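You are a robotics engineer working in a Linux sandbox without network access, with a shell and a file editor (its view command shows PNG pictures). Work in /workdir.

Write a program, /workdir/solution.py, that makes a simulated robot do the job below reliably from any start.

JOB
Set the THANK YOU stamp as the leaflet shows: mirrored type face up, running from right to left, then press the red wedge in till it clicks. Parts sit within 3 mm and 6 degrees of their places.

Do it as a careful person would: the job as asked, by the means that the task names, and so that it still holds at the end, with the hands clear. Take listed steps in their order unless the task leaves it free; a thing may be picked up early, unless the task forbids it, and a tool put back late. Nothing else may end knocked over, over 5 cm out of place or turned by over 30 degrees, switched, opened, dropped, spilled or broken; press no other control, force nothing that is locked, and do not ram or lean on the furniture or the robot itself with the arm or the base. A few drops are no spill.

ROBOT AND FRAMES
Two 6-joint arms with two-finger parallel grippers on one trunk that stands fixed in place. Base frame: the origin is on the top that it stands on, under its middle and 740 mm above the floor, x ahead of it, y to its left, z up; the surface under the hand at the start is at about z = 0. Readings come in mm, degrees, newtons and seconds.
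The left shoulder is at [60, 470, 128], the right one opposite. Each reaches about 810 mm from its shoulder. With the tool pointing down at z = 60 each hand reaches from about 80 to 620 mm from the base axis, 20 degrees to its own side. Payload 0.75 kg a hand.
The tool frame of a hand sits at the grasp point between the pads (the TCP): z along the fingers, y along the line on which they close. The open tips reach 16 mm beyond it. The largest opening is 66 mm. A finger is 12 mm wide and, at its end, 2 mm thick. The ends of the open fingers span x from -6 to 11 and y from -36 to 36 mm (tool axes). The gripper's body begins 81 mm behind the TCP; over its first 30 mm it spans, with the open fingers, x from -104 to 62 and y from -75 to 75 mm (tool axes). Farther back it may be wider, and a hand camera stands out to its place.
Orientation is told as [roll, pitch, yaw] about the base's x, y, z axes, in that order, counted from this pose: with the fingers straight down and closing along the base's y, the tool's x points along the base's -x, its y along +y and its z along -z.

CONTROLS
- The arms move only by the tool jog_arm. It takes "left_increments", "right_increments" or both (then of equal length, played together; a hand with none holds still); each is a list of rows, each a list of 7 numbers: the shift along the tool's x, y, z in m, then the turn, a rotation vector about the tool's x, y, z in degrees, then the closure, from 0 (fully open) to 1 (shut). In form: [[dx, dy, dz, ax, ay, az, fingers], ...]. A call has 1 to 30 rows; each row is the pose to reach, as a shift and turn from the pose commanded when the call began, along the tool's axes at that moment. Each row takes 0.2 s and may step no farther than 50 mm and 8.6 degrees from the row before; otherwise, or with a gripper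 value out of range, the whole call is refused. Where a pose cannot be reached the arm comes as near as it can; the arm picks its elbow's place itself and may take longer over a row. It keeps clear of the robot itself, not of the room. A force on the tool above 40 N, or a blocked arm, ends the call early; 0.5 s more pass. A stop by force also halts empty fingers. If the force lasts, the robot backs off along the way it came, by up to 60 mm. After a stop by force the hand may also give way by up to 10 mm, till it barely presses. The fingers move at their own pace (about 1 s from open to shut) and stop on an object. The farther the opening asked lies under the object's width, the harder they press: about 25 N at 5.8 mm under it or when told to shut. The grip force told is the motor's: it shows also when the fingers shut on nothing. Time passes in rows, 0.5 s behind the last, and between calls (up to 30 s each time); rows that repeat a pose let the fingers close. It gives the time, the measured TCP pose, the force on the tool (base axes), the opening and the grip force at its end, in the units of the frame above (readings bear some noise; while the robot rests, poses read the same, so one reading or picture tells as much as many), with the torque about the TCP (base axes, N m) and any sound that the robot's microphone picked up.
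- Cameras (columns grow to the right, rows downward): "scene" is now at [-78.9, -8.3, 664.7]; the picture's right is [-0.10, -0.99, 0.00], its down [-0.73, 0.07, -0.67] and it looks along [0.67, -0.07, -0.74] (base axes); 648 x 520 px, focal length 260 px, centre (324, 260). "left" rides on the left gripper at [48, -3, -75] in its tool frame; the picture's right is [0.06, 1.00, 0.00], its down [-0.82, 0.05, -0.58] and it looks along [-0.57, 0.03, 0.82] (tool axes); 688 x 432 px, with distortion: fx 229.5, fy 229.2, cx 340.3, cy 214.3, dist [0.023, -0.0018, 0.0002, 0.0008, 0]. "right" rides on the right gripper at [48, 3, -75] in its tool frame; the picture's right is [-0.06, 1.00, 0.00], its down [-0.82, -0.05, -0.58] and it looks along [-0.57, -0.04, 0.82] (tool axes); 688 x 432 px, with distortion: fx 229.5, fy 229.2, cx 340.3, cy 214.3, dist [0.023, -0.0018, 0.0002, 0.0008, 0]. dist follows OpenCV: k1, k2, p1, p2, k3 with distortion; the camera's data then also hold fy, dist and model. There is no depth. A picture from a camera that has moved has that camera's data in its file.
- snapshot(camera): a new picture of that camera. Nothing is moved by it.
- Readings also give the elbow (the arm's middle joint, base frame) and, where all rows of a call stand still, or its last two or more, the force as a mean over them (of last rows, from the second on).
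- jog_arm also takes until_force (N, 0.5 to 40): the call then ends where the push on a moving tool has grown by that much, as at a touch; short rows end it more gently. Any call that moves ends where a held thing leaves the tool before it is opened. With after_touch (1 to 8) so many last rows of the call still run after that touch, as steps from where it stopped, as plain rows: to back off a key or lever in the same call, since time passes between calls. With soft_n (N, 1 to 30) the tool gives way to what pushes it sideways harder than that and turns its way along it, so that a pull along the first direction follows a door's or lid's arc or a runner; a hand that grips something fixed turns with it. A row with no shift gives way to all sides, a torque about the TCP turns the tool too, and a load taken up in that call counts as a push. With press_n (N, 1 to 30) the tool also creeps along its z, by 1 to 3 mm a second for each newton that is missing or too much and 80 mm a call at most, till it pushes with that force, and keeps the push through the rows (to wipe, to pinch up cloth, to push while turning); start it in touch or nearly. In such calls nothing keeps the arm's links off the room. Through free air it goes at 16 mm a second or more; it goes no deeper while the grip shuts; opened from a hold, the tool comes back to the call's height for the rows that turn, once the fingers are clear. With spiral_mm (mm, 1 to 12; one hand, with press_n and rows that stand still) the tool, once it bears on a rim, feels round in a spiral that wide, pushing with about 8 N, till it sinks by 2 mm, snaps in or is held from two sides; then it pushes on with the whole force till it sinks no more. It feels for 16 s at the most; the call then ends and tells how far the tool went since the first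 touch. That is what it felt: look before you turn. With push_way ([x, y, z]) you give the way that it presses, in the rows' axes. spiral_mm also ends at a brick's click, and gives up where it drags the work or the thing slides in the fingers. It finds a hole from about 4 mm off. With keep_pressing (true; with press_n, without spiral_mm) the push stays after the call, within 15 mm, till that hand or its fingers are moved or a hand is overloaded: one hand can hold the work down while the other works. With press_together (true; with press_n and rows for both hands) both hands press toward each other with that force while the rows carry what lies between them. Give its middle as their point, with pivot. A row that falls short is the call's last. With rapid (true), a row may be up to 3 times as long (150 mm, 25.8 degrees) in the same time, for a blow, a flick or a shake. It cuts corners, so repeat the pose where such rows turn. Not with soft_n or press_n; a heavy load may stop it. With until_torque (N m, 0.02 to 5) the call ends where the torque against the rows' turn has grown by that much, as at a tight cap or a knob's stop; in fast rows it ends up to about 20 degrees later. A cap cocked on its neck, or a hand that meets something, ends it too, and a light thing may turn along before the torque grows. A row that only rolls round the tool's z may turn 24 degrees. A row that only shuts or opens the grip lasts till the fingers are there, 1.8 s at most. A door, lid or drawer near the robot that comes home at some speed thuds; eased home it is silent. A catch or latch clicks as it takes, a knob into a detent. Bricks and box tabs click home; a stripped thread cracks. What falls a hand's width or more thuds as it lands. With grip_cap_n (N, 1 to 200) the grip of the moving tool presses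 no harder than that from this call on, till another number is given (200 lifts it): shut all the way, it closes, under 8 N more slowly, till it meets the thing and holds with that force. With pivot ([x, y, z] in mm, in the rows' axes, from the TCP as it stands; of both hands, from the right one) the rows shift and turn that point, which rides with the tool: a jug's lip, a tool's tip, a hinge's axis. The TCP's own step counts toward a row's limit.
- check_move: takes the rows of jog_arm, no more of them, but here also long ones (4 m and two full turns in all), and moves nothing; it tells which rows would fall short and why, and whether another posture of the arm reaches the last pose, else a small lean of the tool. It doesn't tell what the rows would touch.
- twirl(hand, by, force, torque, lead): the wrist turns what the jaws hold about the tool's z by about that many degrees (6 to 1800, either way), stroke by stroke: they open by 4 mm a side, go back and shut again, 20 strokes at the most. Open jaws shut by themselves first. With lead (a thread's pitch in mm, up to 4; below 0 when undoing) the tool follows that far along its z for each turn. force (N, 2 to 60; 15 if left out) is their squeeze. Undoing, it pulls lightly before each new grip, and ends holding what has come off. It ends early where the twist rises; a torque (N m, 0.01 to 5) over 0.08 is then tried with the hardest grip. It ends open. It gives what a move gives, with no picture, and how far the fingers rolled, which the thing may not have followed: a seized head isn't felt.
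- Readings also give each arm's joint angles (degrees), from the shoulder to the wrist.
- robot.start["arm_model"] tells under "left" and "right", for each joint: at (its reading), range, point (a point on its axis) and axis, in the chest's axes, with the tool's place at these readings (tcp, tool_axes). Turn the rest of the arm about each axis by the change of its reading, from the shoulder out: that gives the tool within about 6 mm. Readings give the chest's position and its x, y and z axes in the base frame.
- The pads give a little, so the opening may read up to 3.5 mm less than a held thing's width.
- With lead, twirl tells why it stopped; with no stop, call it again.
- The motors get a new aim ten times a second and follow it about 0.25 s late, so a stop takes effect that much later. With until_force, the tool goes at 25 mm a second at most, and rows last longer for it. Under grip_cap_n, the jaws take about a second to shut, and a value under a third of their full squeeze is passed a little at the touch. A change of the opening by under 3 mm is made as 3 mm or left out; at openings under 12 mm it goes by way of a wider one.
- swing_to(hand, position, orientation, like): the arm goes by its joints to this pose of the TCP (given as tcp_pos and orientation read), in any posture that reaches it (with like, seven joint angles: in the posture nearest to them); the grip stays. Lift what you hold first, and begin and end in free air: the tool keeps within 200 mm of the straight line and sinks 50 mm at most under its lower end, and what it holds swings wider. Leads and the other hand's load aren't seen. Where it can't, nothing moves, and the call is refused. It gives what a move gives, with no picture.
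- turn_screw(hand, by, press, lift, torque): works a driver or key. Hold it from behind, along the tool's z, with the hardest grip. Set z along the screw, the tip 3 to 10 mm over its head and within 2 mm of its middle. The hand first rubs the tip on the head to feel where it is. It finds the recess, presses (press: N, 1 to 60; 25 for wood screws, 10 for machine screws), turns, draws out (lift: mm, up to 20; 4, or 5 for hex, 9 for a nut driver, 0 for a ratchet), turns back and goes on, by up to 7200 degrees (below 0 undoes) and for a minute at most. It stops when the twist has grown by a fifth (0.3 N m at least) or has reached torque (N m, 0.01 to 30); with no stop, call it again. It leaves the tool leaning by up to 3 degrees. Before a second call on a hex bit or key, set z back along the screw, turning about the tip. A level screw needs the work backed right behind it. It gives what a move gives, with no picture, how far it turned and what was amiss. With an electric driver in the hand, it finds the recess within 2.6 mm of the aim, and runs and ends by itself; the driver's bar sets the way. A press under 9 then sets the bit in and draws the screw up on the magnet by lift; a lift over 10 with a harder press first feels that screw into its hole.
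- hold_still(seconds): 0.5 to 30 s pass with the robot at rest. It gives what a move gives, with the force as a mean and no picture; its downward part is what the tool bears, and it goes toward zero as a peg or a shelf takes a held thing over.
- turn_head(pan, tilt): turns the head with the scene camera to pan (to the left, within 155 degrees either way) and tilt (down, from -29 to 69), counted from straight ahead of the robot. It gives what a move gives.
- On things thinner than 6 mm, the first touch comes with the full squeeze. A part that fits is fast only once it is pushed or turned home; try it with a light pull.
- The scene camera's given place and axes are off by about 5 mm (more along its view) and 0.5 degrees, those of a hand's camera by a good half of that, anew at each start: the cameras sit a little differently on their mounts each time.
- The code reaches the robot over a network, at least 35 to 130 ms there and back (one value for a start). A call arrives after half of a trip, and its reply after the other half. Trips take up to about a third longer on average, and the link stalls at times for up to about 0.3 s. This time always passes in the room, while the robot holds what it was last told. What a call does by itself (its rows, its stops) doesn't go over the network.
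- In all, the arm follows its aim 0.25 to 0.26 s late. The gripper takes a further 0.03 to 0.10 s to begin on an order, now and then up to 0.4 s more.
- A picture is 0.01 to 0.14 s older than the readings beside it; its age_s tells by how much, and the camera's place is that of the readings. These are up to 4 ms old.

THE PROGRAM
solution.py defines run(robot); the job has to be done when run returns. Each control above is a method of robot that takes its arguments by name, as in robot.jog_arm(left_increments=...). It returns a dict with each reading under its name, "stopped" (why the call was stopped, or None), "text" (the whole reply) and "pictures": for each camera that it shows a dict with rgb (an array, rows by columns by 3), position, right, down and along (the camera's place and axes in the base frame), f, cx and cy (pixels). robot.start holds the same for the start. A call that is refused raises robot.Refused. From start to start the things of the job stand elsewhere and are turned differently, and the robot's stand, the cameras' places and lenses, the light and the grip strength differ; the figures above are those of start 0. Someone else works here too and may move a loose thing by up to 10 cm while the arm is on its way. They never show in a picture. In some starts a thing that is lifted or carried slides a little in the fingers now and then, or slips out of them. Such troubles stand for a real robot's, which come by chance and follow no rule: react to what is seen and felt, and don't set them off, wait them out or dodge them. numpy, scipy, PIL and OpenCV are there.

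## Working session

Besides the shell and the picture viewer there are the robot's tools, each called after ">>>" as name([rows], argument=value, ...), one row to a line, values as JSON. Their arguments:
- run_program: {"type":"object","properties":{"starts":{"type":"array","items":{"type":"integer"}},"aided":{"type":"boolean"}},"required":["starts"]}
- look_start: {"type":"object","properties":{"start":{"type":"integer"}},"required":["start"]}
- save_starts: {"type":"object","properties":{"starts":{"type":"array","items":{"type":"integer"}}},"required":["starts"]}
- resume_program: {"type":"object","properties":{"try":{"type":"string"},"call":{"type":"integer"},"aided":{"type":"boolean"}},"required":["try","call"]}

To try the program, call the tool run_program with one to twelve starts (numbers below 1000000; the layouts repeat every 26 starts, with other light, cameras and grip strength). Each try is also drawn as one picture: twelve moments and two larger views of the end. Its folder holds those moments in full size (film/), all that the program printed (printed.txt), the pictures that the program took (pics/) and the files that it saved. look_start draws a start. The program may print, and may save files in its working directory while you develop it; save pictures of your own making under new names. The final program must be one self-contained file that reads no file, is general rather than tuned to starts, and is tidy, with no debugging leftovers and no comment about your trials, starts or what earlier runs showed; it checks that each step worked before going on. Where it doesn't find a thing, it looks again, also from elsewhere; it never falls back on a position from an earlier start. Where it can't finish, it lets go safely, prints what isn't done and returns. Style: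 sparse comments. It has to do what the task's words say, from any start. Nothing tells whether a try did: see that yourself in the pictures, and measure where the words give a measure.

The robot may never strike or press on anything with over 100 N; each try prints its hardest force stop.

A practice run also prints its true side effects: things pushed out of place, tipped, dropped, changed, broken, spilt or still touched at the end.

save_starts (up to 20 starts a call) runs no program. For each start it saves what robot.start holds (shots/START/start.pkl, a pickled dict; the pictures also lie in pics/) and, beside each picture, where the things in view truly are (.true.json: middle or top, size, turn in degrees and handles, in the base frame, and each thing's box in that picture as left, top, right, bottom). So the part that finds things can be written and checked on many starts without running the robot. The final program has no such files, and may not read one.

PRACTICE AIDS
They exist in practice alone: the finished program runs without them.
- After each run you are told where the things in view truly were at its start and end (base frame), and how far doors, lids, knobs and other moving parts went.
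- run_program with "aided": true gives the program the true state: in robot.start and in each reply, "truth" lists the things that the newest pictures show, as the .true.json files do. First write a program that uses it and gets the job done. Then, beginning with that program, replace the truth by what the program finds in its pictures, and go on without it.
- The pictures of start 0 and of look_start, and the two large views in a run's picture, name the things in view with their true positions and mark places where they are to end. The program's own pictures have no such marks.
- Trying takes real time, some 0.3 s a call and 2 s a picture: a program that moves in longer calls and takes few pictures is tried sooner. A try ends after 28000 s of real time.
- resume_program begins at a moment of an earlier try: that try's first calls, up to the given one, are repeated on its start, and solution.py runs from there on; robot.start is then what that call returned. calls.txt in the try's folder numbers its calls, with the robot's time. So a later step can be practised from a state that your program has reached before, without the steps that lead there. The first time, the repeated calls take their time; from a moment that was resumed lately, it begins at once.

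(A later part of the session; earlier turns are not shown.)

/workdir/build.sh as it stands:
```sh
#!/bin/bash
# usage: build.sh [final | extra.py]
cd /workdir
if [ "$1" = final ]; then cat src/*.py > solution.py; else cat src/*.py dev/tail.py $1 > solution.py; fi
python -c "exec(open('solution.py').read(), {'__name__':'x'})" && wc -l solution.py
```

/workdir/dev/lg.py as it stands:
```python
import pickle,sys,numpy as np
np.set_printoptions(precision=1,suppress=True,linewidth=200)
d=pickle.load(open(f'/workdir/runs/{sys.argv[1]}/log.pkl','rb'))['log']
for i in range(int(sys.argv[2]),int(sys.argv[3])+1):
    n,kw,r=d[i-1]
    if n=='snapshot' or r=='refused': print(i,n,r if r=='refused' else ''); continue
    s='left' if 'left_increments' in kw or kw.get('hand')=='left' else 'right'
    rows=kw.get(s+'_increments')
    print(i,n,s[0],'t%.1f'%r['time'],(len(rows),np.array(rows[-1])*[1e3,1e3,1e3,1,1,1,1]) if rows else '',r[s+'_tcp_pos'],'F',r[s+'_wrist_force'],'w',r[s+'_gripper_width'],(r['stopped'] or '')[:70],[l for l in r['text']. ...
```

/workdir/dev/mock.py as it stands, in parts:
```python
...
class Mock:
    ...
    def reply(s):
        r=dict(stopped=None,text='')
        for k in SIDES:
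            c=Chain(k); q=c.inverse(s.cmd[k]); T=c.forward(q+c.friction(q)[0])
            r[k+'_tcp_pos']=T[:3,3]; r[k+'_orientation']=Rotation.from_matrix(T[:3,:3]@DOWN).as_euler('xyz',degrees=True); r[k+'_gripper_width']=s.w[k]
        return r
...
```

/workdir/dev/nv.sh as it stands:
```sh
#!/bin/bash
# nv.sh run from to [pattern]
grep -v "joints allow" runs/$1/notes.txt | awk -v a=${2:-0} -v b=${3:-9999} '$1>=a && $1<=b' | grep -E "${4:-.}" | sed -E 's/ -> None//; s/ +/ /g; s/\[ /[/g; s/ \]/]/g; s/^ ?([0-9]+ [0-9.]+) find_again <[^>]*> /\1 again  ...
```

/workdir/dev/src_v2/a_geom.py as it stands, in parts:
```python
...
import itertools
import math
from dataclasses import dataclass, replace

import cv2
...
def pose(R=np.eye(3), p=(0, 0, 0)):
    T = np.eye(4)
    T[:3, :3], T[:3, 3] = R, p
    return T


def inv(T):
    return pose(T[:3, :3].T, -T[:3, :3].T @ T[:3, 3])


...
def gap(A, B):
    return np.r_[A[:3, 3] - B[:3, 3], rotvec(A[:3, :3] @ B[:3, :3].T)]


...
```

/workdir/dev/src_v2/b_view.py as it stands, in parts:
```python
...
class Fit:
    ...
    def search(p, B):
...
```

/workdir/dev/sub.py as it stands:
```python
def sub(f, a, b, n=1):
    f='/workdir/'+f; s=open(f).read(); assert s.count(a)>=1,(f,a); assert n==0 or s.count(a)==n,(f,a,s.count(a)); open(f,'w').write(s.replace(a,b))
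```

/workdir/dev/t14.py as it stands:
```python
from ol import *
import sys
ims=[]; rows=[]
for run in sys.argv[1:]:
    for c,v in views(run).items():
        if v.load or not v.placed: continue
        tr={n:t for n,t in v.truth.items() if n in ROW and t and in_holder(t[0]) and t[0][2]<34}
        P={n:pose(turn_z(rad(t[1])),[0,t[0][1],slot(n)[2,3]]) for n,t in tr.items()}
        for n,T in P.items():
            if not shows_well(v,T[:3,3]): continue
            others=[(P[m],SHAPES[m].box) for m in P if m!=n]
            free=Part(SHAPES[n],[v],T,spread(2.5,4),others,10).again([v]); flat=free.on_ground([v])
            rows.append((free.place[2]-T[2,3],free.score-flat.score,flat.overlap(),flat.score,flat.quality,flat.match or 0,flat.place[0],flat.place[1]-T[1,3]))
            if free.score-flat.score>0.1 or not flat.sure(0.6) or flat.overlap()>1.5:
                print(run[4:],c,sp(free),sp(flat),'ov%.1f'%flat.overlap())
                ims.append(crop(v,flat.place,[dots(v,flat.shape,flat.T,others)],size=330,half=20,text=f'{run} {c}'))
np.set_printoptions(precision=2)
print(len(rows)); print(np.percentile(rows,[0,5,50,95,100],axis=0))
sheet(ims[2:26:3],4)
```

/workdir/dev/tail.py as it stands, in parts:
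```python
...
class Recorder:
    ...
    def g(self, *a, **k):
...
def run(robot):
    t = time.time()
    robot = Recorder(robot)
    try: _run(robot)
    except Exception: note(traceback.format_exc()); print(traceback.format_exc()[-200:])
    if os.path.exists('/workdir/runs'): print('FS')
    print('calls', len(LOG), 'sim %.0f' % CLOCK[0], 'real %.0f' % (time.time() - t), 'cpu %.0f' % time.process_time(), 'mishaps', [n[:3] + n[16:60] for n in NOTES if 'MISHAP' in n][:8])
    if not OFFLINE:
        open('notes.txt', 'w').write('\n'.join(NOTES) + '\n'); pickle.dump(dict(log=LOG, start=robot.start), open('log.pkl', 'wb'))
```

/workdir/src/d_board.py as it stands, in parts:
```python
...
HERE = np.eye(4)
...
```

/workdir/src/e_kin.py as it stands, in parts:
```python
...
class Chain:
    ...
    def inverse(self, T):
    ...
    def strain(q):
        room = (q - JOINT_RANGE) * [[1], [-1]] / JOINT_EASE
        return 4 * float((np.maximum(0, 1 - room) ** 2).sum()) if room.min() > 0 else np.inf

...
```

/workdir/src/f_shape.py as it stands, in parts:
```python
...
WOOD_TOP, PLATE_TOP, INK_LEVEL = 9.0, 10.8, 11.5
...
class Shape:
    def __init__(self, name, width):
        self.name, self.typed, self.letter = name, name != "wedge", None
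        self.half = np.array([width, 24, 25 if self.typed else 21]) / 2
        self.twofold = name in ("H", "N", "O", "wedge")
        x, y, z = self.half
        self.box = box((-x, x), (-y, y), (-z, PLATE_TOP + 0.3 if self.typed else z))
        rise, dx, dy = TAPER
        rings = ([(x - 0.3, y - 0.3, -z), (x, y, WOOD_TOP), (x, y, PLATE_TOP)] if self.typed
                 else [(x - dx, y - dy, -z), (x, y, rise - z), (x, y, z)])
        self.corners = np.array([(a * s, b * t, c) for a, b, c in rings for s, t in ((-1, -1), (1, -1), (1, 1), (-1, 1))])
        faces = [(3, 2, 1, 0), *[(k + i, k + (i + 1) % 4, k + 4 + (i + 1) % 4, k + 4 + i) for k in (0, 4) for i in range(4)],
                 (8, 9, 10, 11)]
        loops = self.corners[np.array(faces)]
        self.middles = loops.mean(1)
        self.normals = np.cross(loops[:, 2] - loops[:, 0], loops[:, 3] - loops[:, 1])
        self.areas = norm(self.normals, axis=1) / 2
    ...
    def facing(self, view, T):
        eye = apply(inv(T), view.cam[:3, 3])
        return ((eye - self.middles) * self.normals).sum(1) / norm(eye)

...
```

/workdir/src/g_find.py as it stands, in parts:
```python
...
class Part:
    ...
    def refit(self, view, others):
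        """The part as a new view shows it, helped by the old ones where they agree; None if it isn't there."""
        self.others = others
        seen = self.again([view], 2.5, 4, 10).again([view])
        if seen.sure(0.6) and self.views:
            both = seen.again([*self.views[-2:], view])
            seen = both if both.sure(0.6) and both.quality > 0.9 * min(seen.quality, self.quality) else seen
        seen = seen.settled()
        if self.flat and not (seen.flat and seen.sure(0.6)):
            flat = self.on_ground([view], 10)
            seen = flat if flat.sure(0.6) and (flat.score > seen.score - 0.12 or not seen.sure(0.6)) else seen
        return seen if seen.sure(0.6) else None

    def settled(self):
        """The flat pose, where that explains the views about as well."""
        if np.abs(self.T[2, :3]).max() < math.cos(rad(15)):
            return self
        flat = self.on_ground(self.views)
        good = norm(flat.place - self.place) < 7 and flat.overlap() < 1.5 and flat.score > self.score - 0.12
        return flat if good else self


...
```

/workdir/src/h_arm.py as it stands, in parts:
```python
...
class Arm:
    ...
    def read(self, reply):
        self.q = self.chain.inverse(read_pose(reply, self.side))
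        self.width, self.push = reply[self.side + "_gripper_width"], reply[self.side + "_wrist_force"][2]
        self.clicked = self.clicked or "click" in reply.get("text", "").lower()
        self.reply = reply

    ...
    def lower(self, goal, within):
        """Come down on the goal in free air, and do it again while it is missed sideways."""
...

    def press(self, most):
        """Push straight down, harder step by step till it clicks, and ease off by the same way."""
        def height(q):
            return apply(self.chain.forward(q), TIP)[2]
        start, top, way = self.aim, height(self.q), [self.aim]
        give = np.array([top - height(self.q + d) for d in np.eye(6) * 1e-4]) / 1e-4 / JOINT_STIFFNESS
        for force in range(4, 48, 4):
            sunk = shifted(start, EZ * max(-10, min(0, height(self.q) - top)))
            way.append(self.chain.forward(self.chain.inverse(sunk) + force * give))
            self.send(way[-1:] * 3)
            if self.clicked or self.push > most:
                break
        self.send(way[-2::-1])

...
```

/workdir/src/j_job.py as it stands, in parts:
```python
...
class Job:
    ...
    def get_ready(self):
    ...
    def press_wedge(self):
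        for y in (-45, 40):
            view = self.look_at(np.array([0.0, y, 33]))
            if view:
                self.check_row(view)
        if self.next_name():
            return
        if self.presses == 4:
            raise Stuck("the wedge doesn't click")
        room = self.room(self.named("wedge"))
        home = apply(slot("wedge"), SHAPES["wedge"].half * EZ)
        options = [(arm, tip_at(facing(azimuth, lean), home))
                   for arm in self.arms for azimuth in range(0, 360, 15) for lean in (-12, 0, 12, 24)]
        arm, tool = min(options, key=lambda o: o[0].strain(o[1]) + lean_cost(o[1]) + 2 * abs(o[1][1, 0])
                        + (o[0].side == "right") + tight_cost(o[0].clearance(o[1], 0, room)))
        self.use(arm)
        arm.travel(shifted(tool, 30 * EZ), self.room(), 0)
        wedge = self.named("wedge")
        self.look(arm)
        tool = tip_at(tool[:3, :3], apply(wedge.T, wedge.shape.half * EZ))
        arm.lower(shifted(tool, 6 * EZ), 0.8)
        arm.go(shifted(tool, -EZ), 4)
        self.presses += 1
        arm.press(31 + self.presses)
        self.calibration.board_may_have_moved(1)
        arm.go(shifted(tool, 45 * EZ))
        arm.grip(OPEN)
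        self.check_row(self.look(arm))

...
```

View /workdir/dev/a.png

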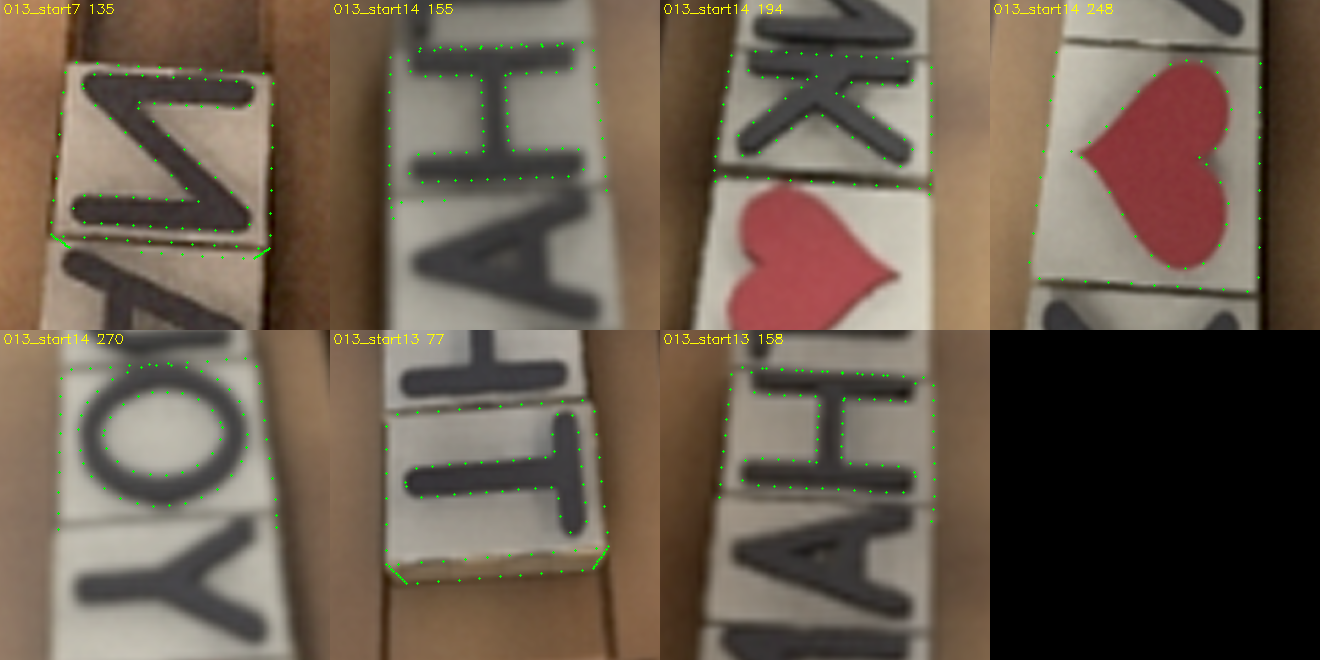

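```bash
cd /workdir/dev && export OMP_NUM_THREADS=1 && cp ../src/f_shape.py /tmp/f.py && for v in "(x - 0.3, y - 0.3, -z), (x, y, WOOD_TOP), (x - 0.3, y - 0.3, PLATE_TOP)" "(x - 0.3, y - 0.3, -z), (x - 0.2, y - 0.2, WOOD_TOP), (x - 0.3, y - 0.3, PLATE_TOP)" "(x - 0.3, y - 0.3, -z), (x - 0.3, y - 0.3, WOOD_TOP), (x - 0.5, y - 0.5, PLATE_TOP)"; do sed "s/(x - 0.3, y - 0.3, -z), (x, y, WOOD_TOP), (x, y, PLATE_TOP)/$v/" /tmp/f.py > ../src/f_shape.py; echo "$v"; python t14.py 013_start7 013_start14 013_start13 | tail -4 | head -3; done; cp /tmp/f.py ../src/f_shape.py
```

```text
(x - 0.3, y - 0.3, -z), (x, y, WOOD_TOP), (x - 0.3, y - 0.3, PLATE_TOP)
 [-1.55 -0.01 -0.    2.36  0.51  0.83 -0.37 -1.1 ]
 [-0.02  0.03  0.19  2.58  0.65  0.93 -0.08 -0.33]
 [ 1.1   0.1   0.82  2.76  0.85  0.97  0.34  0.88]
(x - 0.3, y - 0.3, -z), (x - 0.2, y - 0.2, WOOD_TOP), (x - 0.3, y - 0.3, PLATE_TOP)
 [-1.5  -0.   -0.01  2.39  0.53  0.83 -0.31 -1.1 ]
 [ 0.37  0.03  0.03  2.62  0.69  0.93 -0.05 -0.34]
 [ 1.33  0.12  0.73  2.75  0.85  0.97  0.33  0.88]
(x - 0.3, y - 0.3, -z), (x - 0.3, y - 0.3, WOOD_TOP), (x - 0.5, y - 0.5, PLATE_TOP)
 [-0.94 -0.02 -0.01  2.36  0.52  0.82 -0.36 -1.13]
 [ 0.83  0.04  0.    2.58  0.64  0.93 -0.04 -0.32]
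 [ 2.32  0.16  0.55  2.72  0.79  0.97  0.3   0.92]
```

```bash
cd /workdir && export OMP_NUM_THREADS=1 && PYTHONPATH=dev python - <<'EOF'
from sub import sub
sub('src/f_shape.py',"(x - 0.3, y - 0.3, -z), (x, y, WOOD_TOP), (x, y, PLATE_TOP)","(x - 0.3, y - 0.3, -z), (x - 0.2, y - 0.2, WOOD_TOP), (x - 0.3, y - 0.3, PLATE_TOP)")
sub('src/g_find.py',"flat.score > seen.score - 0.12","flat.score > seen.score - 0.2")
sub('src/g_find.py',"flat.score > self.score - 0.12","flat.score > self.score - 0.2")
sub('src/h_arm.py','''self.clicked or "click" in reply.get("text", "").lower()''','''self.clicked or bool(re.search("heard:.*(click|snap)", reply.get("text", "")))''')
sub('src/a_geom.py',"import math\n","import math\nimport re\n")
sub('src/h_arm.py',"if self.clicked or self.push > most:","if self.clicked or self.push > 30:")
sub('src/h_arm.py',"def press(self, most):","def press(self):")
sub('src/j_job.py',"arm.press(31 + self.presses)","arm.press()")
sub('dev/tail.py',"\n    if os.path.exists('/workdir/runs'): print('FS')","")
EOF
./build.sh; cd dev; python t9.py 010_start1 013_start14 | tail -8
```

```text
1788 solution.py
start14 34 O lie [142. 218.  12.] [255. 283. 124.] <O [141.8 218.3  11.8] tilt90 flat m0.86 q0.57 n58 c1.00>
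start14 40 T lie [-107.   173.     7.5] [-173.  283.  129.] <T [-106.8  172.4    7.3] tilt90 flat m0.73 q0.57 n47 c1.00>
up 48 [48.  0. 47.] min [0.85 0.47 0.84 0.02] p10 [0.88 0.52 0.99 0.18] med [0.95 0.62 1.   0.47] max [0.98 0.75 1.   1.45]
lean 2 [2. 0. 0.] min [0.93 0.61 1.   0.83] p10 [0.93 0.61 1.   0.95] med [0.94 0.62 1.   1.46] max [0.95 0.63 1.   2.09]
lie 5 [2. 0. 2.] min [0.73 0.57 1.   0.44] p10 [0.75 0.57 1.   0.46] med [0.8  0.57 1.   0.54] max [0.86 0.57 1.   0.65]
12.975827932357788
```

>>> run_program(starts=[0,1,3,7,8,9,20,22], aided=true)

```text
start 0: the program ran to its end; ended at 528 s after 327 calls; force stops 0; side effects: none; picture: runs/016_start0/film.png
truly, at the start (base frame, mm): letter t block middle [264.0, 289.0, 12.0], turned 19.0 degrees; letter h block middle [351.0, -359.0, 16.0], turned -151.0 degrees; letter a block middle [242.0, -234.0, 20.0], turned -10.0 degrees; letter n block middle [431.0, 142.0, 12.0], turned -61.0 degrees; letter k block middle [256.0, -374.0, 9.0], turned -40.0 degrees; heart block middle [445.0, 196.0, 12.0], turned 73.0 degrees; letter y block middle [259.0, 122.0, 20.0], turned -50.0 degrees; letter o block middle [343.0, 291.0, 12.0], turned 140.0 degrees; letter u block middle [294.0, -270.0, 20.0], turned 86.0 degrees; locking wedge middle [206.0, -279.0, 7.0], turned 173.0 degrees; stamp holder middle [302.0, -43.0, 19.0], turned -90.0 degrees; type board middle [317.0, -43.0, 8.0], turned -90.0 degrees; letter e block middle [277.0, 170.0, 20.0], turned -95.0 degrees; letter l block middle [357.0, -256.0, 20.0], turned -87.0 degrees; leaflet middle [571.0, -59.0, 133.0], turned -88.0 degrees
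truly, at the end (base frame, mm): letter t block middle [301.0, -128.0, 32.0], turned -90.0 degrees; letter h block middle [301.0, -110.0, 32.0], turned -90.0 degrees; letter a block middle [301.0, -91.0, 32.0], turned -90.0 degrees; letter n block middle [301.0, -72.0, 32.0], turned -90.0 degrees; letter k block middle [301.0, -54.0, 32.0], turned -90.0 degrees; heart block middle [301.0, -34.0, 32.0], turned -90.0 degrees; letter y block middle [301.0, -15.0, 32.0], turned -90.0 degrees; letter o block middle [302.0, 4.0, 32.0], turned 90.0 degrees; letter u block middle [302.0, 23.0, 32.0], turned -90.0 degrees; locking wedge middle [301.0, 41.0, 31.0], turned -90.0 degrees; letter l block middle [357.0, -256.0, 20.0], turned -87.0 degrees; letter e block middle [277.0, 170.0, 20.0], turned -95.0 degrees; stamp holder middle [301.0, -43.0, 19.0], turned -90.0 degrees; type board middle [317.0, -43.0, 8.0], turned -90.0 degrees
calls 327 sim 528 real 758 cpu 26 mishaps []

start 1: the program ran to its end; ended at 441 s after 266 calls; force stops 0; side effects: none; picture: runs/016_start1/film.png
truly, at the start (base frame, mm): letter t block middle [241.0, 272.0, 16.0], turned 165.0 degrees; letter h block middle [190.0, -310.0, 20.0], turned 19.0 degrees; letter a block middle [217.0, -196.0, 20.0], turned -180.0 degrees; letter n block middle [207.0, 163.0, 20.0], turned 32.0 degrees; letter k block middle [241.0, -370.0, 12.0], turned -107.0 degrees; heart block middle [282.0, 242.0, 12.0], turned -65.0 degrees; letter y block middle [291.0, 122.0, 12.0], turned 162.0 degrees; letter o block middle [155.0, 299.0, 12.0], turned -82.0 degrees; letter u block middle [142.0, -254.0, 20.0], turned 125.0 degrees; locking wedge middle [102.0, -262.0, 15.0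], turned 144.0 degrees; leaflet middle [426.0, -9.0, 133.0], turned -92.0 degrees; stamp holder middle [152.0, -43.0, 19.0], turned -90.0 degrees; type board middle [167.0, -43.0, 8.0], turned -90.0 degrees; letter e block middle [127.0, 170.0, 20.0], turned -95.0 degrees; letter l block middle [207.0, -256.0, 20.0], turned -87.0 degrees
truly, at the end (base frame, mm): letter t block middle [152.0, -128.0, 32.0], turned -90.0 degrees; letter h block middle [152.0, -110.0, 32.0], turned 90.0 degrees; letter a block middle [152.0, -91.0, 32.0], turned -90.0 degrees; letter n block middle [153.0, -72.0, 32.0], turned 90.0 degrees; letter k block middle [152.0, -54.0, 32.0], turned -90.0 degrees; heart block middle [153.0, -35.0, 32.0], turned -90.0 degrees; letter y block middle [153.0, -15.0, 32.0], turned -90.0 degrees; letter o block middle [152.0, 3.0, 32.0], turned -90.0 degrees; letter u block middle [152.0, 23.0, 32.0], turned -90.0 degrees; locking wedge middle [132.0, -302.0, 15.0], turned 144.0 degrees; letter l block middle [207.0, -256.0, 20.0], turned -87.0 degrees; stamp holder middle [152.0, -44.0, 19.0], turned -90.0 degrees; type board middle [167.0, -43.0, 8.0], turned -90.0 degrees; letter e block middle [127.0, 170.0, 20.0], turned -95.0 degrees; leaflet middle [426.0, -9.0, 133.0], turned -92.0 degrees
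CK[0] > LIMIT['time']: raise TimeoutError('dev limit')
                                                                                         ^^^^^^^^^^^^^^^^^^^^^^^^^^^^^^^
TimeoutError: dev limit

calls 266 sim 441 real 620 cpu 24 mishaps ["241 take the fingers didn't get round the part", "246 travel something is in the arm's way", "251 travel something is in the arm's way", "256 travel something is in the arm's way", "261 travel something is in the arm's way", "266 travel something is in the arm's way", '266ack (most recent call last):\n  File "solutio']

start 3: the program ran to its end; ended at 172 s after 84 calls; force stops 0; side effects: none; picture: runs/016_start3/film.png
truly, at the start (base frame, mm): letter t block middle [155.0, 356.0, 12.0], turned -118.0 degrees; letter h block middle [231.0, -241.0, 20.0], turned -114.0 degrees; letter a block middle [48.0, -277.0, 9.0], turned -69.0 degrees; letter n block middle [293.0, 312.0, 12.0], turned 150.0 degrees; letter k block middle [48.0, -234.0, 9.0], turned 36.0 degrees; heart block middle [57.0, 204.0, 16.0], turned 172.0 degrees; letter y block middle [218.0, 280.0, 20.0], turned -139.0 degrees; letter o block middle [278.0, 216.0, 12.0], turned 152.0 degrees; letter u block middle [189.0, -248.0, 20.0], turned 54.0 degrees; locking wedge middle [166.0, -183.0, 15.0], turned 12.0 degrees; leaflet middle [430.0, 127.0, 133.0], turned -87.0 degrees; letter l block middle [207.0, -206.0, 20.0], turned -87.0 degrees; stamp holder middle [152.0, 7.0, 19.0], turned -90.0 degrees; type board middle [167.0, 7.0, 8.0], turned -90.0 degrees; letter e block middle [127.0, 220.0, 20.0], turned -95.0 degrees
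truly, at the end (base frame, mm): letter t block middle [155.0, 356.0, 12.0], turned -118.0 degrees; letter h block middle [231.0, -241.0, 20.0], turned -114.0 degrees; letter a block middle [48.0, -277.0, 9.0], turned -69.0 degrees; letter n block middle [293.0, 312.0, 12.0], turned 150.0 degrees; letter k block middle [48.0, -234.0, 9.0], turned 36.0 degrees; heart block middle [14.0, 233.0, 12.0], turned -175.0 degrees; letter y block middle [218.0, 280.0, 20.0], turned -139.0 degrees; letter o block middle [278.0, 216.0, 12.0], turned 152.0 degrees; letter u block middle [189.0, -248.0, 20.0], turned 54.0 degrees; locking wedge middle [166.0, -183.0, 15.0], turned 12.0 degrees; letter e block middle [127.0, 220.0, 20.0], turned -95.0 degrees; stamp holder middle [152.0, 7.0, 19.0], turned -90.0 degrees; type board middle [167.0, 7.0, 8.0], turned -90.0 degrees; letter l block middle [207.0, -206.0, 20.0], turned -87.0 degrees; leaflet middle [430.0, 127.0, 133.0], turned -87.0 degrees
CK[0] > LIMIT['time']: raise TimeoutError('dev limit')
                                                                                         ^^^^^^^^^^^^^^^^^^^^^^^^^^^^^^^
TimeoutError: dev limit

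calls 84 sim 172 real 252 cpu 18 mishaps [" 59 take the fingers didn't get round the part", " 64 travel something is in the arm's way", " 69 travel something is in the arm's way", " 74 travel something is in the arm's way", " 79 travel something is in the arm's way", " 84 travel something is in the arm's way", ' 84ack (most recent call last):\n  File "solutio']

start 7: the program ran to its end; ended at 512 s after 322 calls; force stops 0; side effects: none; picture: runs/016_start7/film.png
truly, at the start (base frame, mm): letter t block middle [322.0, 298.0, 12.0], turned 22.0 degrees; letter h block middle [307.0, -304.0, 20.0], turned -96.0 degrees; letter a block middle [201.0, -266.0, 20.0], turned -97.0 degrees; letter n block middle [253.0, 270.0, 12.0], turned -94.0 degrees; letter k block middle [202.0, -357.0, 12.0], turned -106.0 degrees; heart block middle [259.0, 217.0, 20.0], turned -77.0 degrees; letter y block middle [390.0, 247.0, 12.0], turned 115.0 degrees; letter o block middle [157.0, 185.0, 12.0], turned 91.0 degrees; letter u block middle [292.0, -221.0, 20.0], turned -161.0 degrees; locking wedge middle [212.0, -197.0, 15.0], turned 62.0 degrees; leaflet middle [477.0, -21.0, 133.0], turned -89.0 degrees; stamp holder middle [252.0, -43.0, 19.0], turned -90.0 degrees; type board middle [267.0, -43.0, 8.0], turned -90.0 degrees; letter l block middle [307.0, -256.0, 20.0], turned -87.0 degrees; letter e block middle [227.0, 170.0, 20.0], turned -95.0 degrees
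truly, at the end (base frame, mm): letter t block middle [252.0, -128.0, 32.0], turned -90.0 degrees; letter h block middle [252.0, -110.0, 32.0], turned -90.0 degrees; letter a block middle [252.0, -91.0, 32.0], turned -90.0 degrees; letter n block middle [252.0, -73.0, 32.0], turned -90.0 degrees; letter k block middle [252.0, -55.0, 32.0], turned -90.0 degrees; heart block middle [252.0, -35.0, 32.0], turned -90.0 degrees; letter y block middle [252.0, -16.0, 32.0], turned -90.0 degrees; letter o block middle [252.0, 3.0, 32.0], turned 90.0 degrees; letter u block middle [252.0, 23.0, 32.0], turned -90.0 degrees; locking wedge middle [252.0, 41.0, 31.0], turned -90.0 degrees; letter l block middle [307.0, -256.0, 20.0], turned -87.0 degrees; letter e block middle [227.0, 170.0, 20.0], turned -95.0 degrees; stamp holder middle [252.0, -44.0, 19.0], turned -90.0 degrees; type board middle [267.0, -44.0, 8.0], turned -90.0 degrees
calls 322 sim 512 real 739 cpu 26 mishaps [' 95 set_in_row the part sits badly in the finge']

start 8: the program ran to its end; ended at 830 s after 306 calls; force stops 0; side effects: none; picture: runs/016_start8/film.png
truly, at the start (base frame, mm): letter t block middle [263.0, 337.0, 12.0], turned -48.0 degrees; letter h block middle [105.0, -249.0, 20.0], turned -101.0 degrees; letter a block middle [213.0, -319.0, 12.0], turned -104.0 degrees; letter n block middle [122.0, 186.0, 20.0], turned 87.0 degrees; letter k block middle [99.0, -139.0, 20.0], turned -74.0 degrees; heart block middle [159.0, 267.0, 20.0], turned 168.0 degrees; letter y block middle [192.0, 346.0, 12.0], turned -48.0 degrees; letter o block middle [297.0, 268.0, 12.0], turned 83.0 degrees; letter u block middle [165.0, -190.0, 20.0], turned 3.0 degrees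; locking wedge middle [168.0, -265.0, 15.0], turned 135.0 degrees; leaflet middle [427.0, 15.0, 133.0], turned -80.0 degrees; letter l block middle [207.0, -206.0, 20.0], turned -87.0 degrees; letter e block middle [127.0, 220.0, 20.0], turned -95.0 degrees; stamp holder middle [152.0, 7.0, 19.0], turned -90.0 degrees; type board middle [167.0, 7.0, 8.0], turned -90.0 degrees
truly, at the end (base frame, mm): letter t block middle [153.0, -77.0, 32.0], turned -90.0 degrees; letter h block middle [99.0, -83.0, 20.0], turned 180.0 degrees; letter a block middle [213.0, -319.0, 12.0], turned -104.0 degrees; letter n block middle [122.0, 186.0, 20.0], turned 87.0 degrees; letter k block middle [219.0, -38.0, 20.0], turned -90.0 degrees; heart block middle [159.0, 267.0, 20.0], turned 168.0 degrees; letter y block middle [192.0, 346.0, 12.0], turned -48.0 degrees; letter o block middle [297.0, 268.0, 12.0], turned 83.0 degrees; letter u block middle [165.0, -190.0, 20.0], turned 3.0 degrees; locking wedge middle [219.0, 97.0, 19.0], turned -60.0 degrees; stamp holder middle [152.0, 7.0, 19.0], turned -90.0 degrees; type board middle [167.0, 7.0, 8.0], turned -90.0 degrees; letter l block middle [207.0, -206.0, 20.0], turned -87.0 degrees; letter e block middle [127.0, 220.0, 20.0], turned -95.0 degrees; leaflet middle [427.0, 15.0, 133.0], turned -80.0 degrees
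CK[0] > LIMIT['time']: raise TimeoutError('dev limit')
                                                                                         ^^^^^^^^^^^^^^^^^^^^^^^^^^^^^^^
TimeoutError: dev limit

calls 306 sim 830 real 1650 cpu 779 mishaps ['306ack (most recent call last):\n  File "solutio']

start 9: the program ran to its end; ended at 439 s after 287 calls; force stops 0; side effects: none; picture: runs/016_start9/film.png
truly, at the start (base frame, mm): letter t block middle [148.0, 277.0, 20.0], turned 161.0 degrees; letter h block middle [247.0, -319.0, 12.0], turned -170.0 degrees; letter a block middle [200.0, -139.0, 20.0], turned 104.0 degrees; letter n block middle [174.0, 167.0, 20.0], turned -77.0 degrees; letter k block middle [47.0, -160.0, 9.0], turned -152.0 degrees; heart block middle [289.0, 197.0, 12.0], turned 90.0 degrees; letter y block middle [209.0, 271.0, 20.0], turned 45.0 degrees; letter o block middle [185.0, 341.0, 12.0], turned 28.0 degrees; letter u block middle [88.0, -321.0, 12.0], turned -13.0 degrees; locking wedge middle [159.0, -221.0, 15.0], turned -95.0 degrees; leaflet middle [411.0, -50.0, 133.0], turned -89.0 degrees; letter l block middle [207.0, -206.0, 20.0], turned -87.0 degrees; stamp holder middle [152.0, 7.0, 19.0], turned -90.0 degrees; type board middle [167.0, 7.0, 8.0], turned -90.0 degrees; letter e block middle [127.0, 220.0, 20.0], turned -95.0 degrees
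truly, at the end (base frame, mm): letter t block middle [153.0, -78.0, 32.0], turned -90.0 degrees; letter h block middle [152.0, -61.0, 32.0], turned -90.0 degrees; letter a block middle [153.0, -42.0, 32.0], turned -90.0 degrees; letter n block middle [153.0, -23.0, 32.0], turned -90.0 degrees; letter k block middle [152.0, -5.0, 32.0], turned -90.0 degrees; heart block middle [152.0, 15.0, 32.0], turned -90.0 degrees; letter y block middle [153.0, 34.0, 32.0], turned -90.0 degrees; letter o block middle [153.0, 53.0, 32.0], turned -90.0 degrees; letter u block middle [152.0, 73.0, 32.0], turned -90.0 degrees; locking wedge middle [152.0, 91.0, 31.0], turned 90.0 degrees; letter l block middle [207.0, -207.0, 20.0], turned -87.0 degrees; letter e block middle [127.0, 219.0, 20.0], turned -95.0 degrees; leaflet middle [411.0, -50.0, 133.0], turned -89.0 degrees; stamp holder middle [152.0, 6.0, 19.0], turned -90.0 degrees
calls 287 sim 439 real 646 cpu 22 mishaps []

start 20: the program ran to its end; ended at 428 s after 268 calls; force stops 0; side effects: none; picture: runs/016_start20/film.png
truly, at the start (base frame, mm): letter t block middle [370.0, 218.0, 20.0], turned -52.0 degrees; letter h block middle [185.0, -205.0, 20.0], turned 157.0 degrees; letter a block middle [206.0, -269.0, 12.0], turned 151.0 degrees; letter n block middle [362.0, 404.0, 12.0], turned -58.0 degrees; letter k block middle [169.0, -185.0, 20.0], turned 118.0 degrees; heart block middle [239.0, 406.0, 12.0], turned -19.0 degrees; letter y block middle [359.0, 362.0, 12.0], turned 110.0 degrees; letter o block middle [298.0, 372.0, 16.0], turned -151.0 degrees; letter u block middle [366.0, -240.0, 12.0], turned 141.0 degrees; locking wedge middle [217.0, -209.0, 15.0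], turned 144.0 degrees; stamp holder middle [252.0, 60.0, 19.0], turned -102.0 degrees; letter l block middle [262.0, -160.0, 20.0], turned -99.0 degrees; type board middle [267.0, 57.0, 8.0], turned -102.0 degrees; letter e block middle [272.0, 274.0, 20.0], turned -107.0 degrees; leaflet middle [530.0, 48.0, 133.0], turned -89.0 degrees
truly, at the end (base frame, mm): letter t block middle [235.0, -23.0, 32.0], turned -102.0 degrees; letter h block middle [239.0, -5.0, 32.0], turned -102.0 degrees; letter a block middle [243.0, 13.0, 32.0], turned -102.0 degrees; letter n block middle [247.0, 31.0, 32.0], turned -102.0 degrees; letter k block middle [250.0, 49.0, 32.0], turned -102.0 degrees; heart block middle [254.0, 68.0, 32.0], turned -102.0 degrees; letter y block middle [259.0, 87.0, 32.0], turned -102.0 degrees; letter o block middle [262.0, 105.0, 32.0], turned 78.0 degrees; letter u block middle [266.0, 125.0, 32.0], turned -102.0 degrees; locking wedge middle [270.0, 143.0, 31.0], turned -102.0 degrees; letter e block middle [272.0, 274.0, 20.0], turned -107.0 degrees; letter l block middle [262.0, -160.0, 20.0], turned -99.0 degrees; stamp holder middle [252.0, 60.0, 19.0], turned -102.0 degrees; type board middle [267.0, 57.0, 8.0], turned -102.0 degrees
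calls 268 sim 428 real 623 cpu 20 mishaps []

start 22: the program ran to its end; ended at 407 s after 263 calls; force stops 0; side effects: none; picture: runs/016_start22/film.png
truly, at the start (base frame, mm): letter t block middle [227.0, 111.0, 20.0], turned -98.0 degrees; letter h block middle [141.0, -215.0, 20.0], turned 59.0 degrees; letter a block middle [150.0, -358.0, 12.0], turned 39.0 degrees; letter n block middle [61.0, 145.0, 12.0], turned -2.0 degrees; letter k block middle [61.0, -281.0, 12.0], turned -4.0 degrees; heart block middle [229.0, 290.0, 12.0], turned -14.0 degrees; letter y block middle [116.0, 99.0, 20.0], turned -90.0 degrees; letter o block middle [207.0, 207.0, 20.0], turned -134.0 degrees; letter u block middle [207.0, -208.0, 20.0], turned -85.0 degrees; locking wedge middle [158.0, -295.0, 15.0], turned -176.0 degrees; letter l block middle [207.0, -256.0, 20.0], turned -87.0 degrees; leaflet middle [399.0, 16.0, 133.0], turned -85.0 degrees; stamp holder middle [152.0, -43.0, 19.0], turned -90.0 degrees; type board middle [167.0, -43.0, 8.0], turned -90.0 degrees
truly, at the end (base frame, mm): letter t block middle [151.0, -127.0, 32.0], turned -90.0 degrees; letter h block middle [151.0, -109.0, 32.0], turned 90.0 degrees; letter a block middle [151.0, -90.0, 32.0], turned -90.0 degrees; letter n block middle [152.0, -72.0, 32.0], turned -90.0 degrees; letter k block middle [152.0, -53.0, 32.0], turned -90.0 degrees; heart block middle [152.0, -34.0, 32.0], turned -90.0 degrees; letter y block middle [152.0, -14.0, 32.0], turned -90.0 degrees; letter o block middle [152.0, 4.0, 32.0], turned -90.0 degrees; letter u block middle [152.0, 24.0, 32.0], turned -90.0 degrees; locking wedge middle [152.0, 42.0, 31.0], turned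 -91.0 degrees; letter l block middle [207.0, -256.0, 20.0], turned -87.0 degrees; letter e block middle [127.0, 170.0, 20.0], turned -95.0 degrees; stamp holder middle [152.0, -43.0, 19.0], turned -90.0 degrees; type board middle [167.0, -43.0, 8.0], turned -90.0 degrees; leaflet middle [399.0, 16.0, 133.0], turned -85.0 degrees
calls 263 sim 406 real 628 cpu 19 mishaps []
```

```bash
cd /workdir && W=250 dev/nv.sh 016_start1 236 252 | grep -v look_at; python dev/lg.py 016_start1 239 252 | grep -v snapshot; echo; W=250 dev/nv.sh 016_start3 53 65 | grep -v look_at;  python dev/lg.py 016_start3 57 65| grep -v snapshot
```

```text
236 397.8 travel [14.6 -284.3 58.5] az143 lean40 36.0 miss [0.6 -0.6 -0.2]  F[1.0, -0.1, 3.4] 
237 397.8 again view[26. -289. 154.] -> <wedge [-19.6 -259. 15.] yaw91 tilt90 flat m0.00 q0.53 n3 | err [0.4 -1. 0.] yaw144 tilt90> 
240 402.2 lower [0.2 -273.6 37.] az143 lean40 1.2 miss [0.5 0.1 1.9]  F[0.6, 0.4, 3.2] 
241 403.1 TEXT jog_arm None ["right hand out of reach, approached as far as the arm can: row 1 (row 1: the arm would meet the robot's body; short by 4.0 mm and 0.0 degrees)"]
241 403.1 go [-8.6 -267.1 24.] az143 lean40 8 miss [9.2 -6.4 14.8]  F[0.3, -1.2, 2.8] 
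241 403.1 MISHAP take the fingers didn't get round the part
241 403.1 > recover
242 403.9 grip 41.0 40.8 
243 405.3 > survey wedge
246 412.1 MISHAP travel something is in the arm's way
246 412.1 > recover
247 412.9 grip 66.0 66.0 
248 414.2 > survey wedge
251 419.3 MISHAP travel something is in the arm's way
251 419.3 > recover
252 420.1 grip 66.0 66.0 
239 jog_arm r t400.6 (3, array([-0.9, -1. , 12.8,  0. , -0.1,  0.2,  0.5])) [159.1, -310.2, 45.4] F [1.8, 0.0, 2.9] w 36.0  []
240 jog_arm r t402.2 (5, array([-0.6, -0.5,  0.9, -0.2, -0. ,  0.3,  0.5])) [158.2, -310.1, 45.5] F [0.6, 0.4, 3.2] w 36.0  []
241 jog_arm r t403.1 (4, array([-1.7, -2. , 17.8,  0.1, -0.1,  0.3,  0.5])) [158.1, -310.1, 45.4] F [0.3, -1.2, 2.8] w 36.0  []
242 jog_arm r t403.9 (1, array([0. , 0. , 0. , 0. , 0. , 0. , 0.4])) [158.0, -310.0, 45.2] F [1.4, -0.3, 2.0] w 40.8  []
243 jog_arm r t405.3 (4, array([ 34.3,   2.3, -37.3,   0. ,   0. ,   0. ,   0.4])) [154.5, -311.4, 93.6] F [0.0, 0.5, -4.4] w 40.8  []
244 jog_arm r t408.8 (14, array([  36.6,    1.8, -206.3,   25.8,  -37.7,  -61.6,    0. ])) [240.4, -387.3, 266.6] F [2.1, 0.3, -3.9] w 66.0  []
246 jog_arm r t412.1 (10, array([ 52.1, 114.1, 133.1,  -4.3,   4. ,  -3.9,   0. ])) [147.2, -307.6, 138.5] F [0.6, 0.9, 2.9] w 66.0  []
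247 jog_arm r t412.9 (1, array([0., 0., 0., 0., 0., 0., 0.])) [147.2, -307.7, 138.4] F [0.7, 1.0, 2.8] w 66.0  []
248 jog_arm r t414.2 (3, array([ 0.2,  0.4, -5. ,  0. ,  0. ,  0. ,  0. ])) [146.4, -308.7, 138.4] F [0.0, -0.7, -2.9] w 66.0  []
249 jog_arm r t416.0 (6, array([ -35. , -107.8, -139.5,    4.3,   -4. ,    4.2,    0. ])) [238.3, -388.6, 267.9] F [-2.4, -0.8, -4.3] w 66.0  []
251 jog_arm r t419.3 (10, array([ 52.6, 114.7, 133. ,  -4.3,   4. ,  -4.2,   0. ])) [148.0, -307.2, 138.2] F [0.6, -0.5, 3.9] w 66.0  []
252 jog_arm r t420.1 (1, array([0., 0., 0., 0., 0., 0., 0.])) [148.0, -307.3, 138.1] F [0.1, -0.4, 3.0] w 66.0  []

 53 121.0 travel [-140.3 175. 80.4] az-150 lean25 66.0 miss [-0.6 1.4 -0.1]  F[0.0, 0.1, 2.9] 
 54 121.0 examine [-94.1 198.6 12.5] (2.7s)
 54 121.0 plan [2.7 348.8 12.5] az-118 lean0 -> <left ('T', 'left', 0, 96) cost4.8 open27 aside [66. 0. 20.5] az-90 lean0> (0.9s)
 54 121.0 > take <T [2.7 348.8 12.5] yaw-118 tilt0 flat m0.89 q0.52 n1 | err [-0.3 -0.2 -0.] yaw-118 tilt0> <left ('T', 'left', 0, 96) cost4.8 open27 aside [66. 0. 20.5] az-90 lean0>
 55 126.6 travel [6.6 346.7 75.5] az152 lean0 27.0 miss [-0.6 -1.2 0.4]  F[-0.4, -0.7, 3.4] 
56 126.6 again view[-39. 366. 152.] -> <T [2.9 348.9 12.5] yaw-118 tilt0 flat m0.96 q0.55 n2 | err [-0.1 -0.1 -0.] yaw-118 tilt0> 
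 58 129.1 lower [6.9 346.8 47.5] az152 lean0 1.2 miss [0. 0.9 0.7]  F[0.5, -0.2, 3.4] 
 59 129.8 TEXT jog_arm None ["left hand out of reach, approached as far as the arm can: row 1 (row 1: the arm would meet the robot's body; short by 4.0 mm and 0.0 degrees)"]
 59 129.8 go [6.9 346.8 30.5] az152 lean0 8 miss [-0.1 1. 17.6]  F[0.2, -1.1, 2.8] 
 59 129.8 MISHAP take the fingers didn't get round the part
 59 129.8 > recover
 60 130.6 grip 32.1 31.9 
 61 131.9 > survey T
 64 137.8 MISHAP travel something is in the arm's way
 64 137.8 > recover
 65 138.6 grip 66.0 65.9 
57 jog_arm l t127.9 (3, array([-1.1,  3.6, 15.1, -0.4, -0.3, -1. ,  0.6])) [153.3, 349.4, 60.1] F [0.1, -0.5, 3.6] w 27.1  []
58 jog_arm l t129.1 (3, array([ 0.6, -0.6, 12.9,  0.2,  0.1,  0.2,  0.6])) [152.7, 350.5, 47.0] F [0.5, -0.2, 3.4] w 27.1  []
59 jog_arm l t129.8 (4, array([-0.5,  1.2, 17.3, -0.1, -0.1, -0.2,  0.6])) [152.6, 350.6, 46.9] F [0.2, -1.1, 2.8] w 27.1  []
60 jog_arm l t130.6 (1, array([0. , 0. , 0. , 0. , 0. , 0. , 0.5])) [152.7, 350.4, 46.7] F [0.1, -0.9, 3.8] w 31.9  []
61 jog_arm l t131.9 (4, array([  0.2,  -2.4, -48.1,   0. ,   0. ,   0. ,   0.5])) [150.2, 353.7, 90.1] F [1.7, -0.2, -4.3] w 31.9  []
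62 jog_arm l t133.9 (7, array([ -60.5,   49.6, -178.7,   -3. ,   -1. ,    3. ,    0. ])) [230.0, 380.8, 266.8] F [-3.3, 0.9, -3.7] w 65.9  []
64 jog_arm l t137.8 (14, array([ 133.1, -236.3,  134.1,    2.2,    3.6,   -0.2,    0. ])) [14.8, 224.3, 135.4] F [0.0, 0.1, 3.1] w 65.9  []
65 jog_arm l t138.6 (1, array([0., 0., 0., 0., 0., 0., 0.])) [14.8, 224.4, 135.2] F [0.7, -1.0, 2.4] w 65.9  []
```

```bash
cd /workdir && cat > dev/x_guard.py <<'EOF'
def work(self):
    self.get_ready(); out = []; R = self.robot._r
    def rows(arm, poses):
        back = inv(arm.aim); G = [gap(back @ T, HERE) for T in poses]
        return {arm.side + '_increments': [[*(g[:3] / 1000).tolist(), *np.degrees(g[3:]).tolist(), 0.5] for g in G]}
    try:
        for arm in self.arms[:1]:
            s = -arm.chain.sign
            for az, lean in ((152, 0), (0, 0), (-90, 0), (-143, 40), (90, 0), (0, 30), (-90, 35)):
                for x in range(20, 300, 30):
                    for y in range(230, 480, 30):
                        P = [pose(facing(s * az, lean), (x, s * y, z)) for z in (130, 15)]
                        if max(arm.chain.strain(arm.chain.inverse(T)) for T in P) == np.inf: continue
                        try: t = R.check_move(**rows(arm, P))['text']
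                        except R.Refused as e: t = 'REFUSED %s' % e
                        out.append((arm.side, az, lean, x, y, t))
    finally: pickle.dump(out, open('guard.pkl', 'wb'))
Job.work = work
EOF
./build.sh dev/x_guard.py
```

```text
1806 solution.py
```

>>> run_program(starts=[3], aided=true)

```text
start 3: the program ran to its end; ended at 29 s after 511 calls; force stops 0; side effects: none; picture: runs/017_start3/film.png
truly, at the start (base frame, mm): letter t block middle [155.0, 356.0, 12.0], turned -118.0 degrees; letter h block middle [231.0, -241.0, 20.0], turned -114.0 degrees; letter a block middle [48.0, -277.0, 9.0], turned -69.0 degrees; letter n block middle [293.0, 312.0, 12.0], turned 150.0 degrees; letter k block middle [48.0, -234.0, 9.0], turned 36.0 degrees; heart block middle [57.0, 204.0, 16.0], turned 172.0 degrees; letter y block middle [218.0, 280.0, 20.0], turned -139.0 degrees; letter o block middle [278.0, 216.0, 12.0], turned 152.0 degrees; letter u block middle [189.0, -248.0, 20.0], turned 54.0 degrees; locking wedge middle [166.0, -183.0, 15.0], turned 12.0 degrees; leaflet middle [430.0, 127.0, 133.0], turned -87.0 degrees; letter l block middle [207.0, -206.0, 20.0], turned -87.0 degrees; stamp holder middle [152.0, 7.0, 19.0], turned -90.0 degrees; type board middle [167.0, 7.0, 8.0], turned -90.0 degrees; letter e block middle [127.0, 220.0, 20.0], turned -95.0 degrees
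truly, at the end (base frame, mm): letter t block middle [155.0, 356.0, 12.0], turned -118.0 degrees; letter h block middle [231.0, -241.0, 20.0], turned -114.0 degrees; letter a block middle [48.0, -277.0, 9.0], turned -69.0 degrees; letter n block middle [293.0, 312.0, 12.0], turned 150.0 degrees; letter k block middle [48.0, -234.0, 9.0], turned 36.0 degrees; heart block middle [57.0, 204.0, 16.0], turned 172.0 degrees; letter y block middle [218.0, 280.0, 20.0], turned -139.0 degrees; letter o block middle [278.0, 216.0, 12.0], turned 152.0 degrees; letter u block middle [189.0, -248.0, 20.0], turned 54.0 degrees; locking wedge middle [166.0, -183.0, 15.0], turned 12.0 degrees; letter l block middle [207.0, -206.0, 20.0], turned -87.0 degrees; letter e block middle [127.0, 220.0, 20.0], turned -95.0 degrees; leaflet middle [430.0, 127.0, 133.0], turned -87.0 degrees; stamp holder middle [152.0, 7.0, 19.0], turned -90.0 degrees
calls 4 sim 4 real 133 cpu 2 mishaps []
```

```bash
cd /workdir && W=220 dev/nv.sh 016_start3 0 54 'examine|TEXT'; echo; W=200 dev/nv.sh 016_start8 0 306 'plan|clear|examine.*None|survey' | awk 'NR<14 || NR%6==0' | head -30
```

```text
 11 16.0 examine [52.8 -238.3 20.5] -> <L [38.6 -253.1 20.5] yaw53 tilt0 flat m0.86 q0.52 n1 | err [-16.4 -40.1 0.] yaw-87 tilt0> 
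 11 16.0 examine [52.8 -218.4 20.5] -> <L [54.9 -213.2 20.5] yaw-87 tilt0 flat m0.97 q0.78 n1 | err [-0.1 -0.2 0.] yaw-87 tilt0> 
 11 16.0 examine [37.9 -250.7 20.5] -> <U [37.1 -255.2 20.5] yaw53 tilt0 flat m0.97 q0.80 n1 | err [0.1 -0.2 -0.] yaw54 tilt0> 
 11 16.0 examine [77.6 -245.7 20.5] -> <H [79. -248.4 20.5] yaw65 tilt0 flat m0.96 q0.76 n1 | err [0. -0.4 0.] yaw-114 tilt0> 
 13 21.1 examine [13. -188.6 20.5] -> <wedge [14.1 -189.7 15.] yaw155 tilt90 flat m0.00 q0.53 n2 | err [0.1 0.3 0.] yaw12 tilt90> (1.6s)
 17 30.9 examine [-106.7 -238.8 12.5] -> <K [-104.2 -241.9 8.3] yaw-161 tilt90 flat m0.83 q0.62 n2 | err [-0.2 -0.9 -0.2] yaw36 tilt90> (0.9s)
 19 36.9 examine [-99.1 -286.6 12.5] -> <A [-103.8 -284.3 8.8] yaw117 tilt90 flat m0.86 q0.58 n2 | err [0.2 -0.3 -0.2] yaw-69 tilt90> (0.9s)
 24 52.5 examine [290.5 -140.8 12.5] (1.0s)
 34 75.2 examine [117.1 243.9 12.5] (1.1s)
 36 78.6 examine [65.2 273. 20.5] -> <Y [66. 273.4 20.5] yaw-139 tilt0 flat m0.96 q0.66 n1 | err [0. 0.4 0.] yaw-139 tilt0> 
 38 81.2 examine [137.2 304.2 12.5] -> <N [140.8 305.5 12.5] yaw150 tilt0 flat m0.96 q0.54 n1 | err [-0.2 0.5 0.] yaw150 tilt0> 
 44 96.8 examine [97.4 280.5 20.5] (2.7s)
 44 96.8 examine [1.4 344.4 12.5] -> <T [2.7 348.8 12.5] yaw-118 tilt0 flat m0.89 q0.52 n1 | err [-0.3 -0.2 -0.] yaw-118 tilt0> 
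 46 102.2 examine [-24.2 211. 20.5] -> <E [-24.9 213.4 20.5] yaw-96 tilt0 flat m0.96 q0.69 n1 | err [0.1 0.4 0.] yaw-95 tilt0> 
 54 121.0 examine [-94.1 198.6 12.5] (2.7s)

 4 3.5 > survey T
 18 30.7 examine [-68.8 -278.1 20.5] (0.8s)
 33 61.6 examine [18. 141.4 20.5] (1.0s)
 41 76.2 examine [132.1 379.7 12.5] (1.0s)
 41 76.2 plan [111.1 330.9 12.5] az-48 lean0 -> <left ('T', 'left', 0, 31) cost1.5 open36 FINAL [0. -84.5 32.5] az-90 lean0> 
 61 104.0 > survey H
 75 142.1 examine [7.9 -53.9 32.5] (4.6s)
 75 142.1 plan [-46.8 -256.1 20.5] az79 lean0 (22.9s)
 75 142.1 > clear_away 
 90 192.1 plan [-46.8 -256.1 20.5] az79 lean0 (19.2s)
 90 192.1 > clear_away 
104 243.4 plan [-53.6 -90.3 20.5] az30 lean0 (5.9s)
104 243.4 > clear_away 
146 315.8 plan [-53.6 -90.3 20.5] az30 lean0 (5.6s)
186 390.4 plan [-54. -89.1 20.5] az0 lean0 (31.1s)
226 527.0 plan [-53.1 -89.2 20.5] az-0 lean0 (33.5s)
266 662.7 plan [-53.9 -89.4 20.5] az-0 lean0 (33.2s)
305 797.4 plan [-53.8 -89.7 20.5] az-0 lean0 (33.7s)
```

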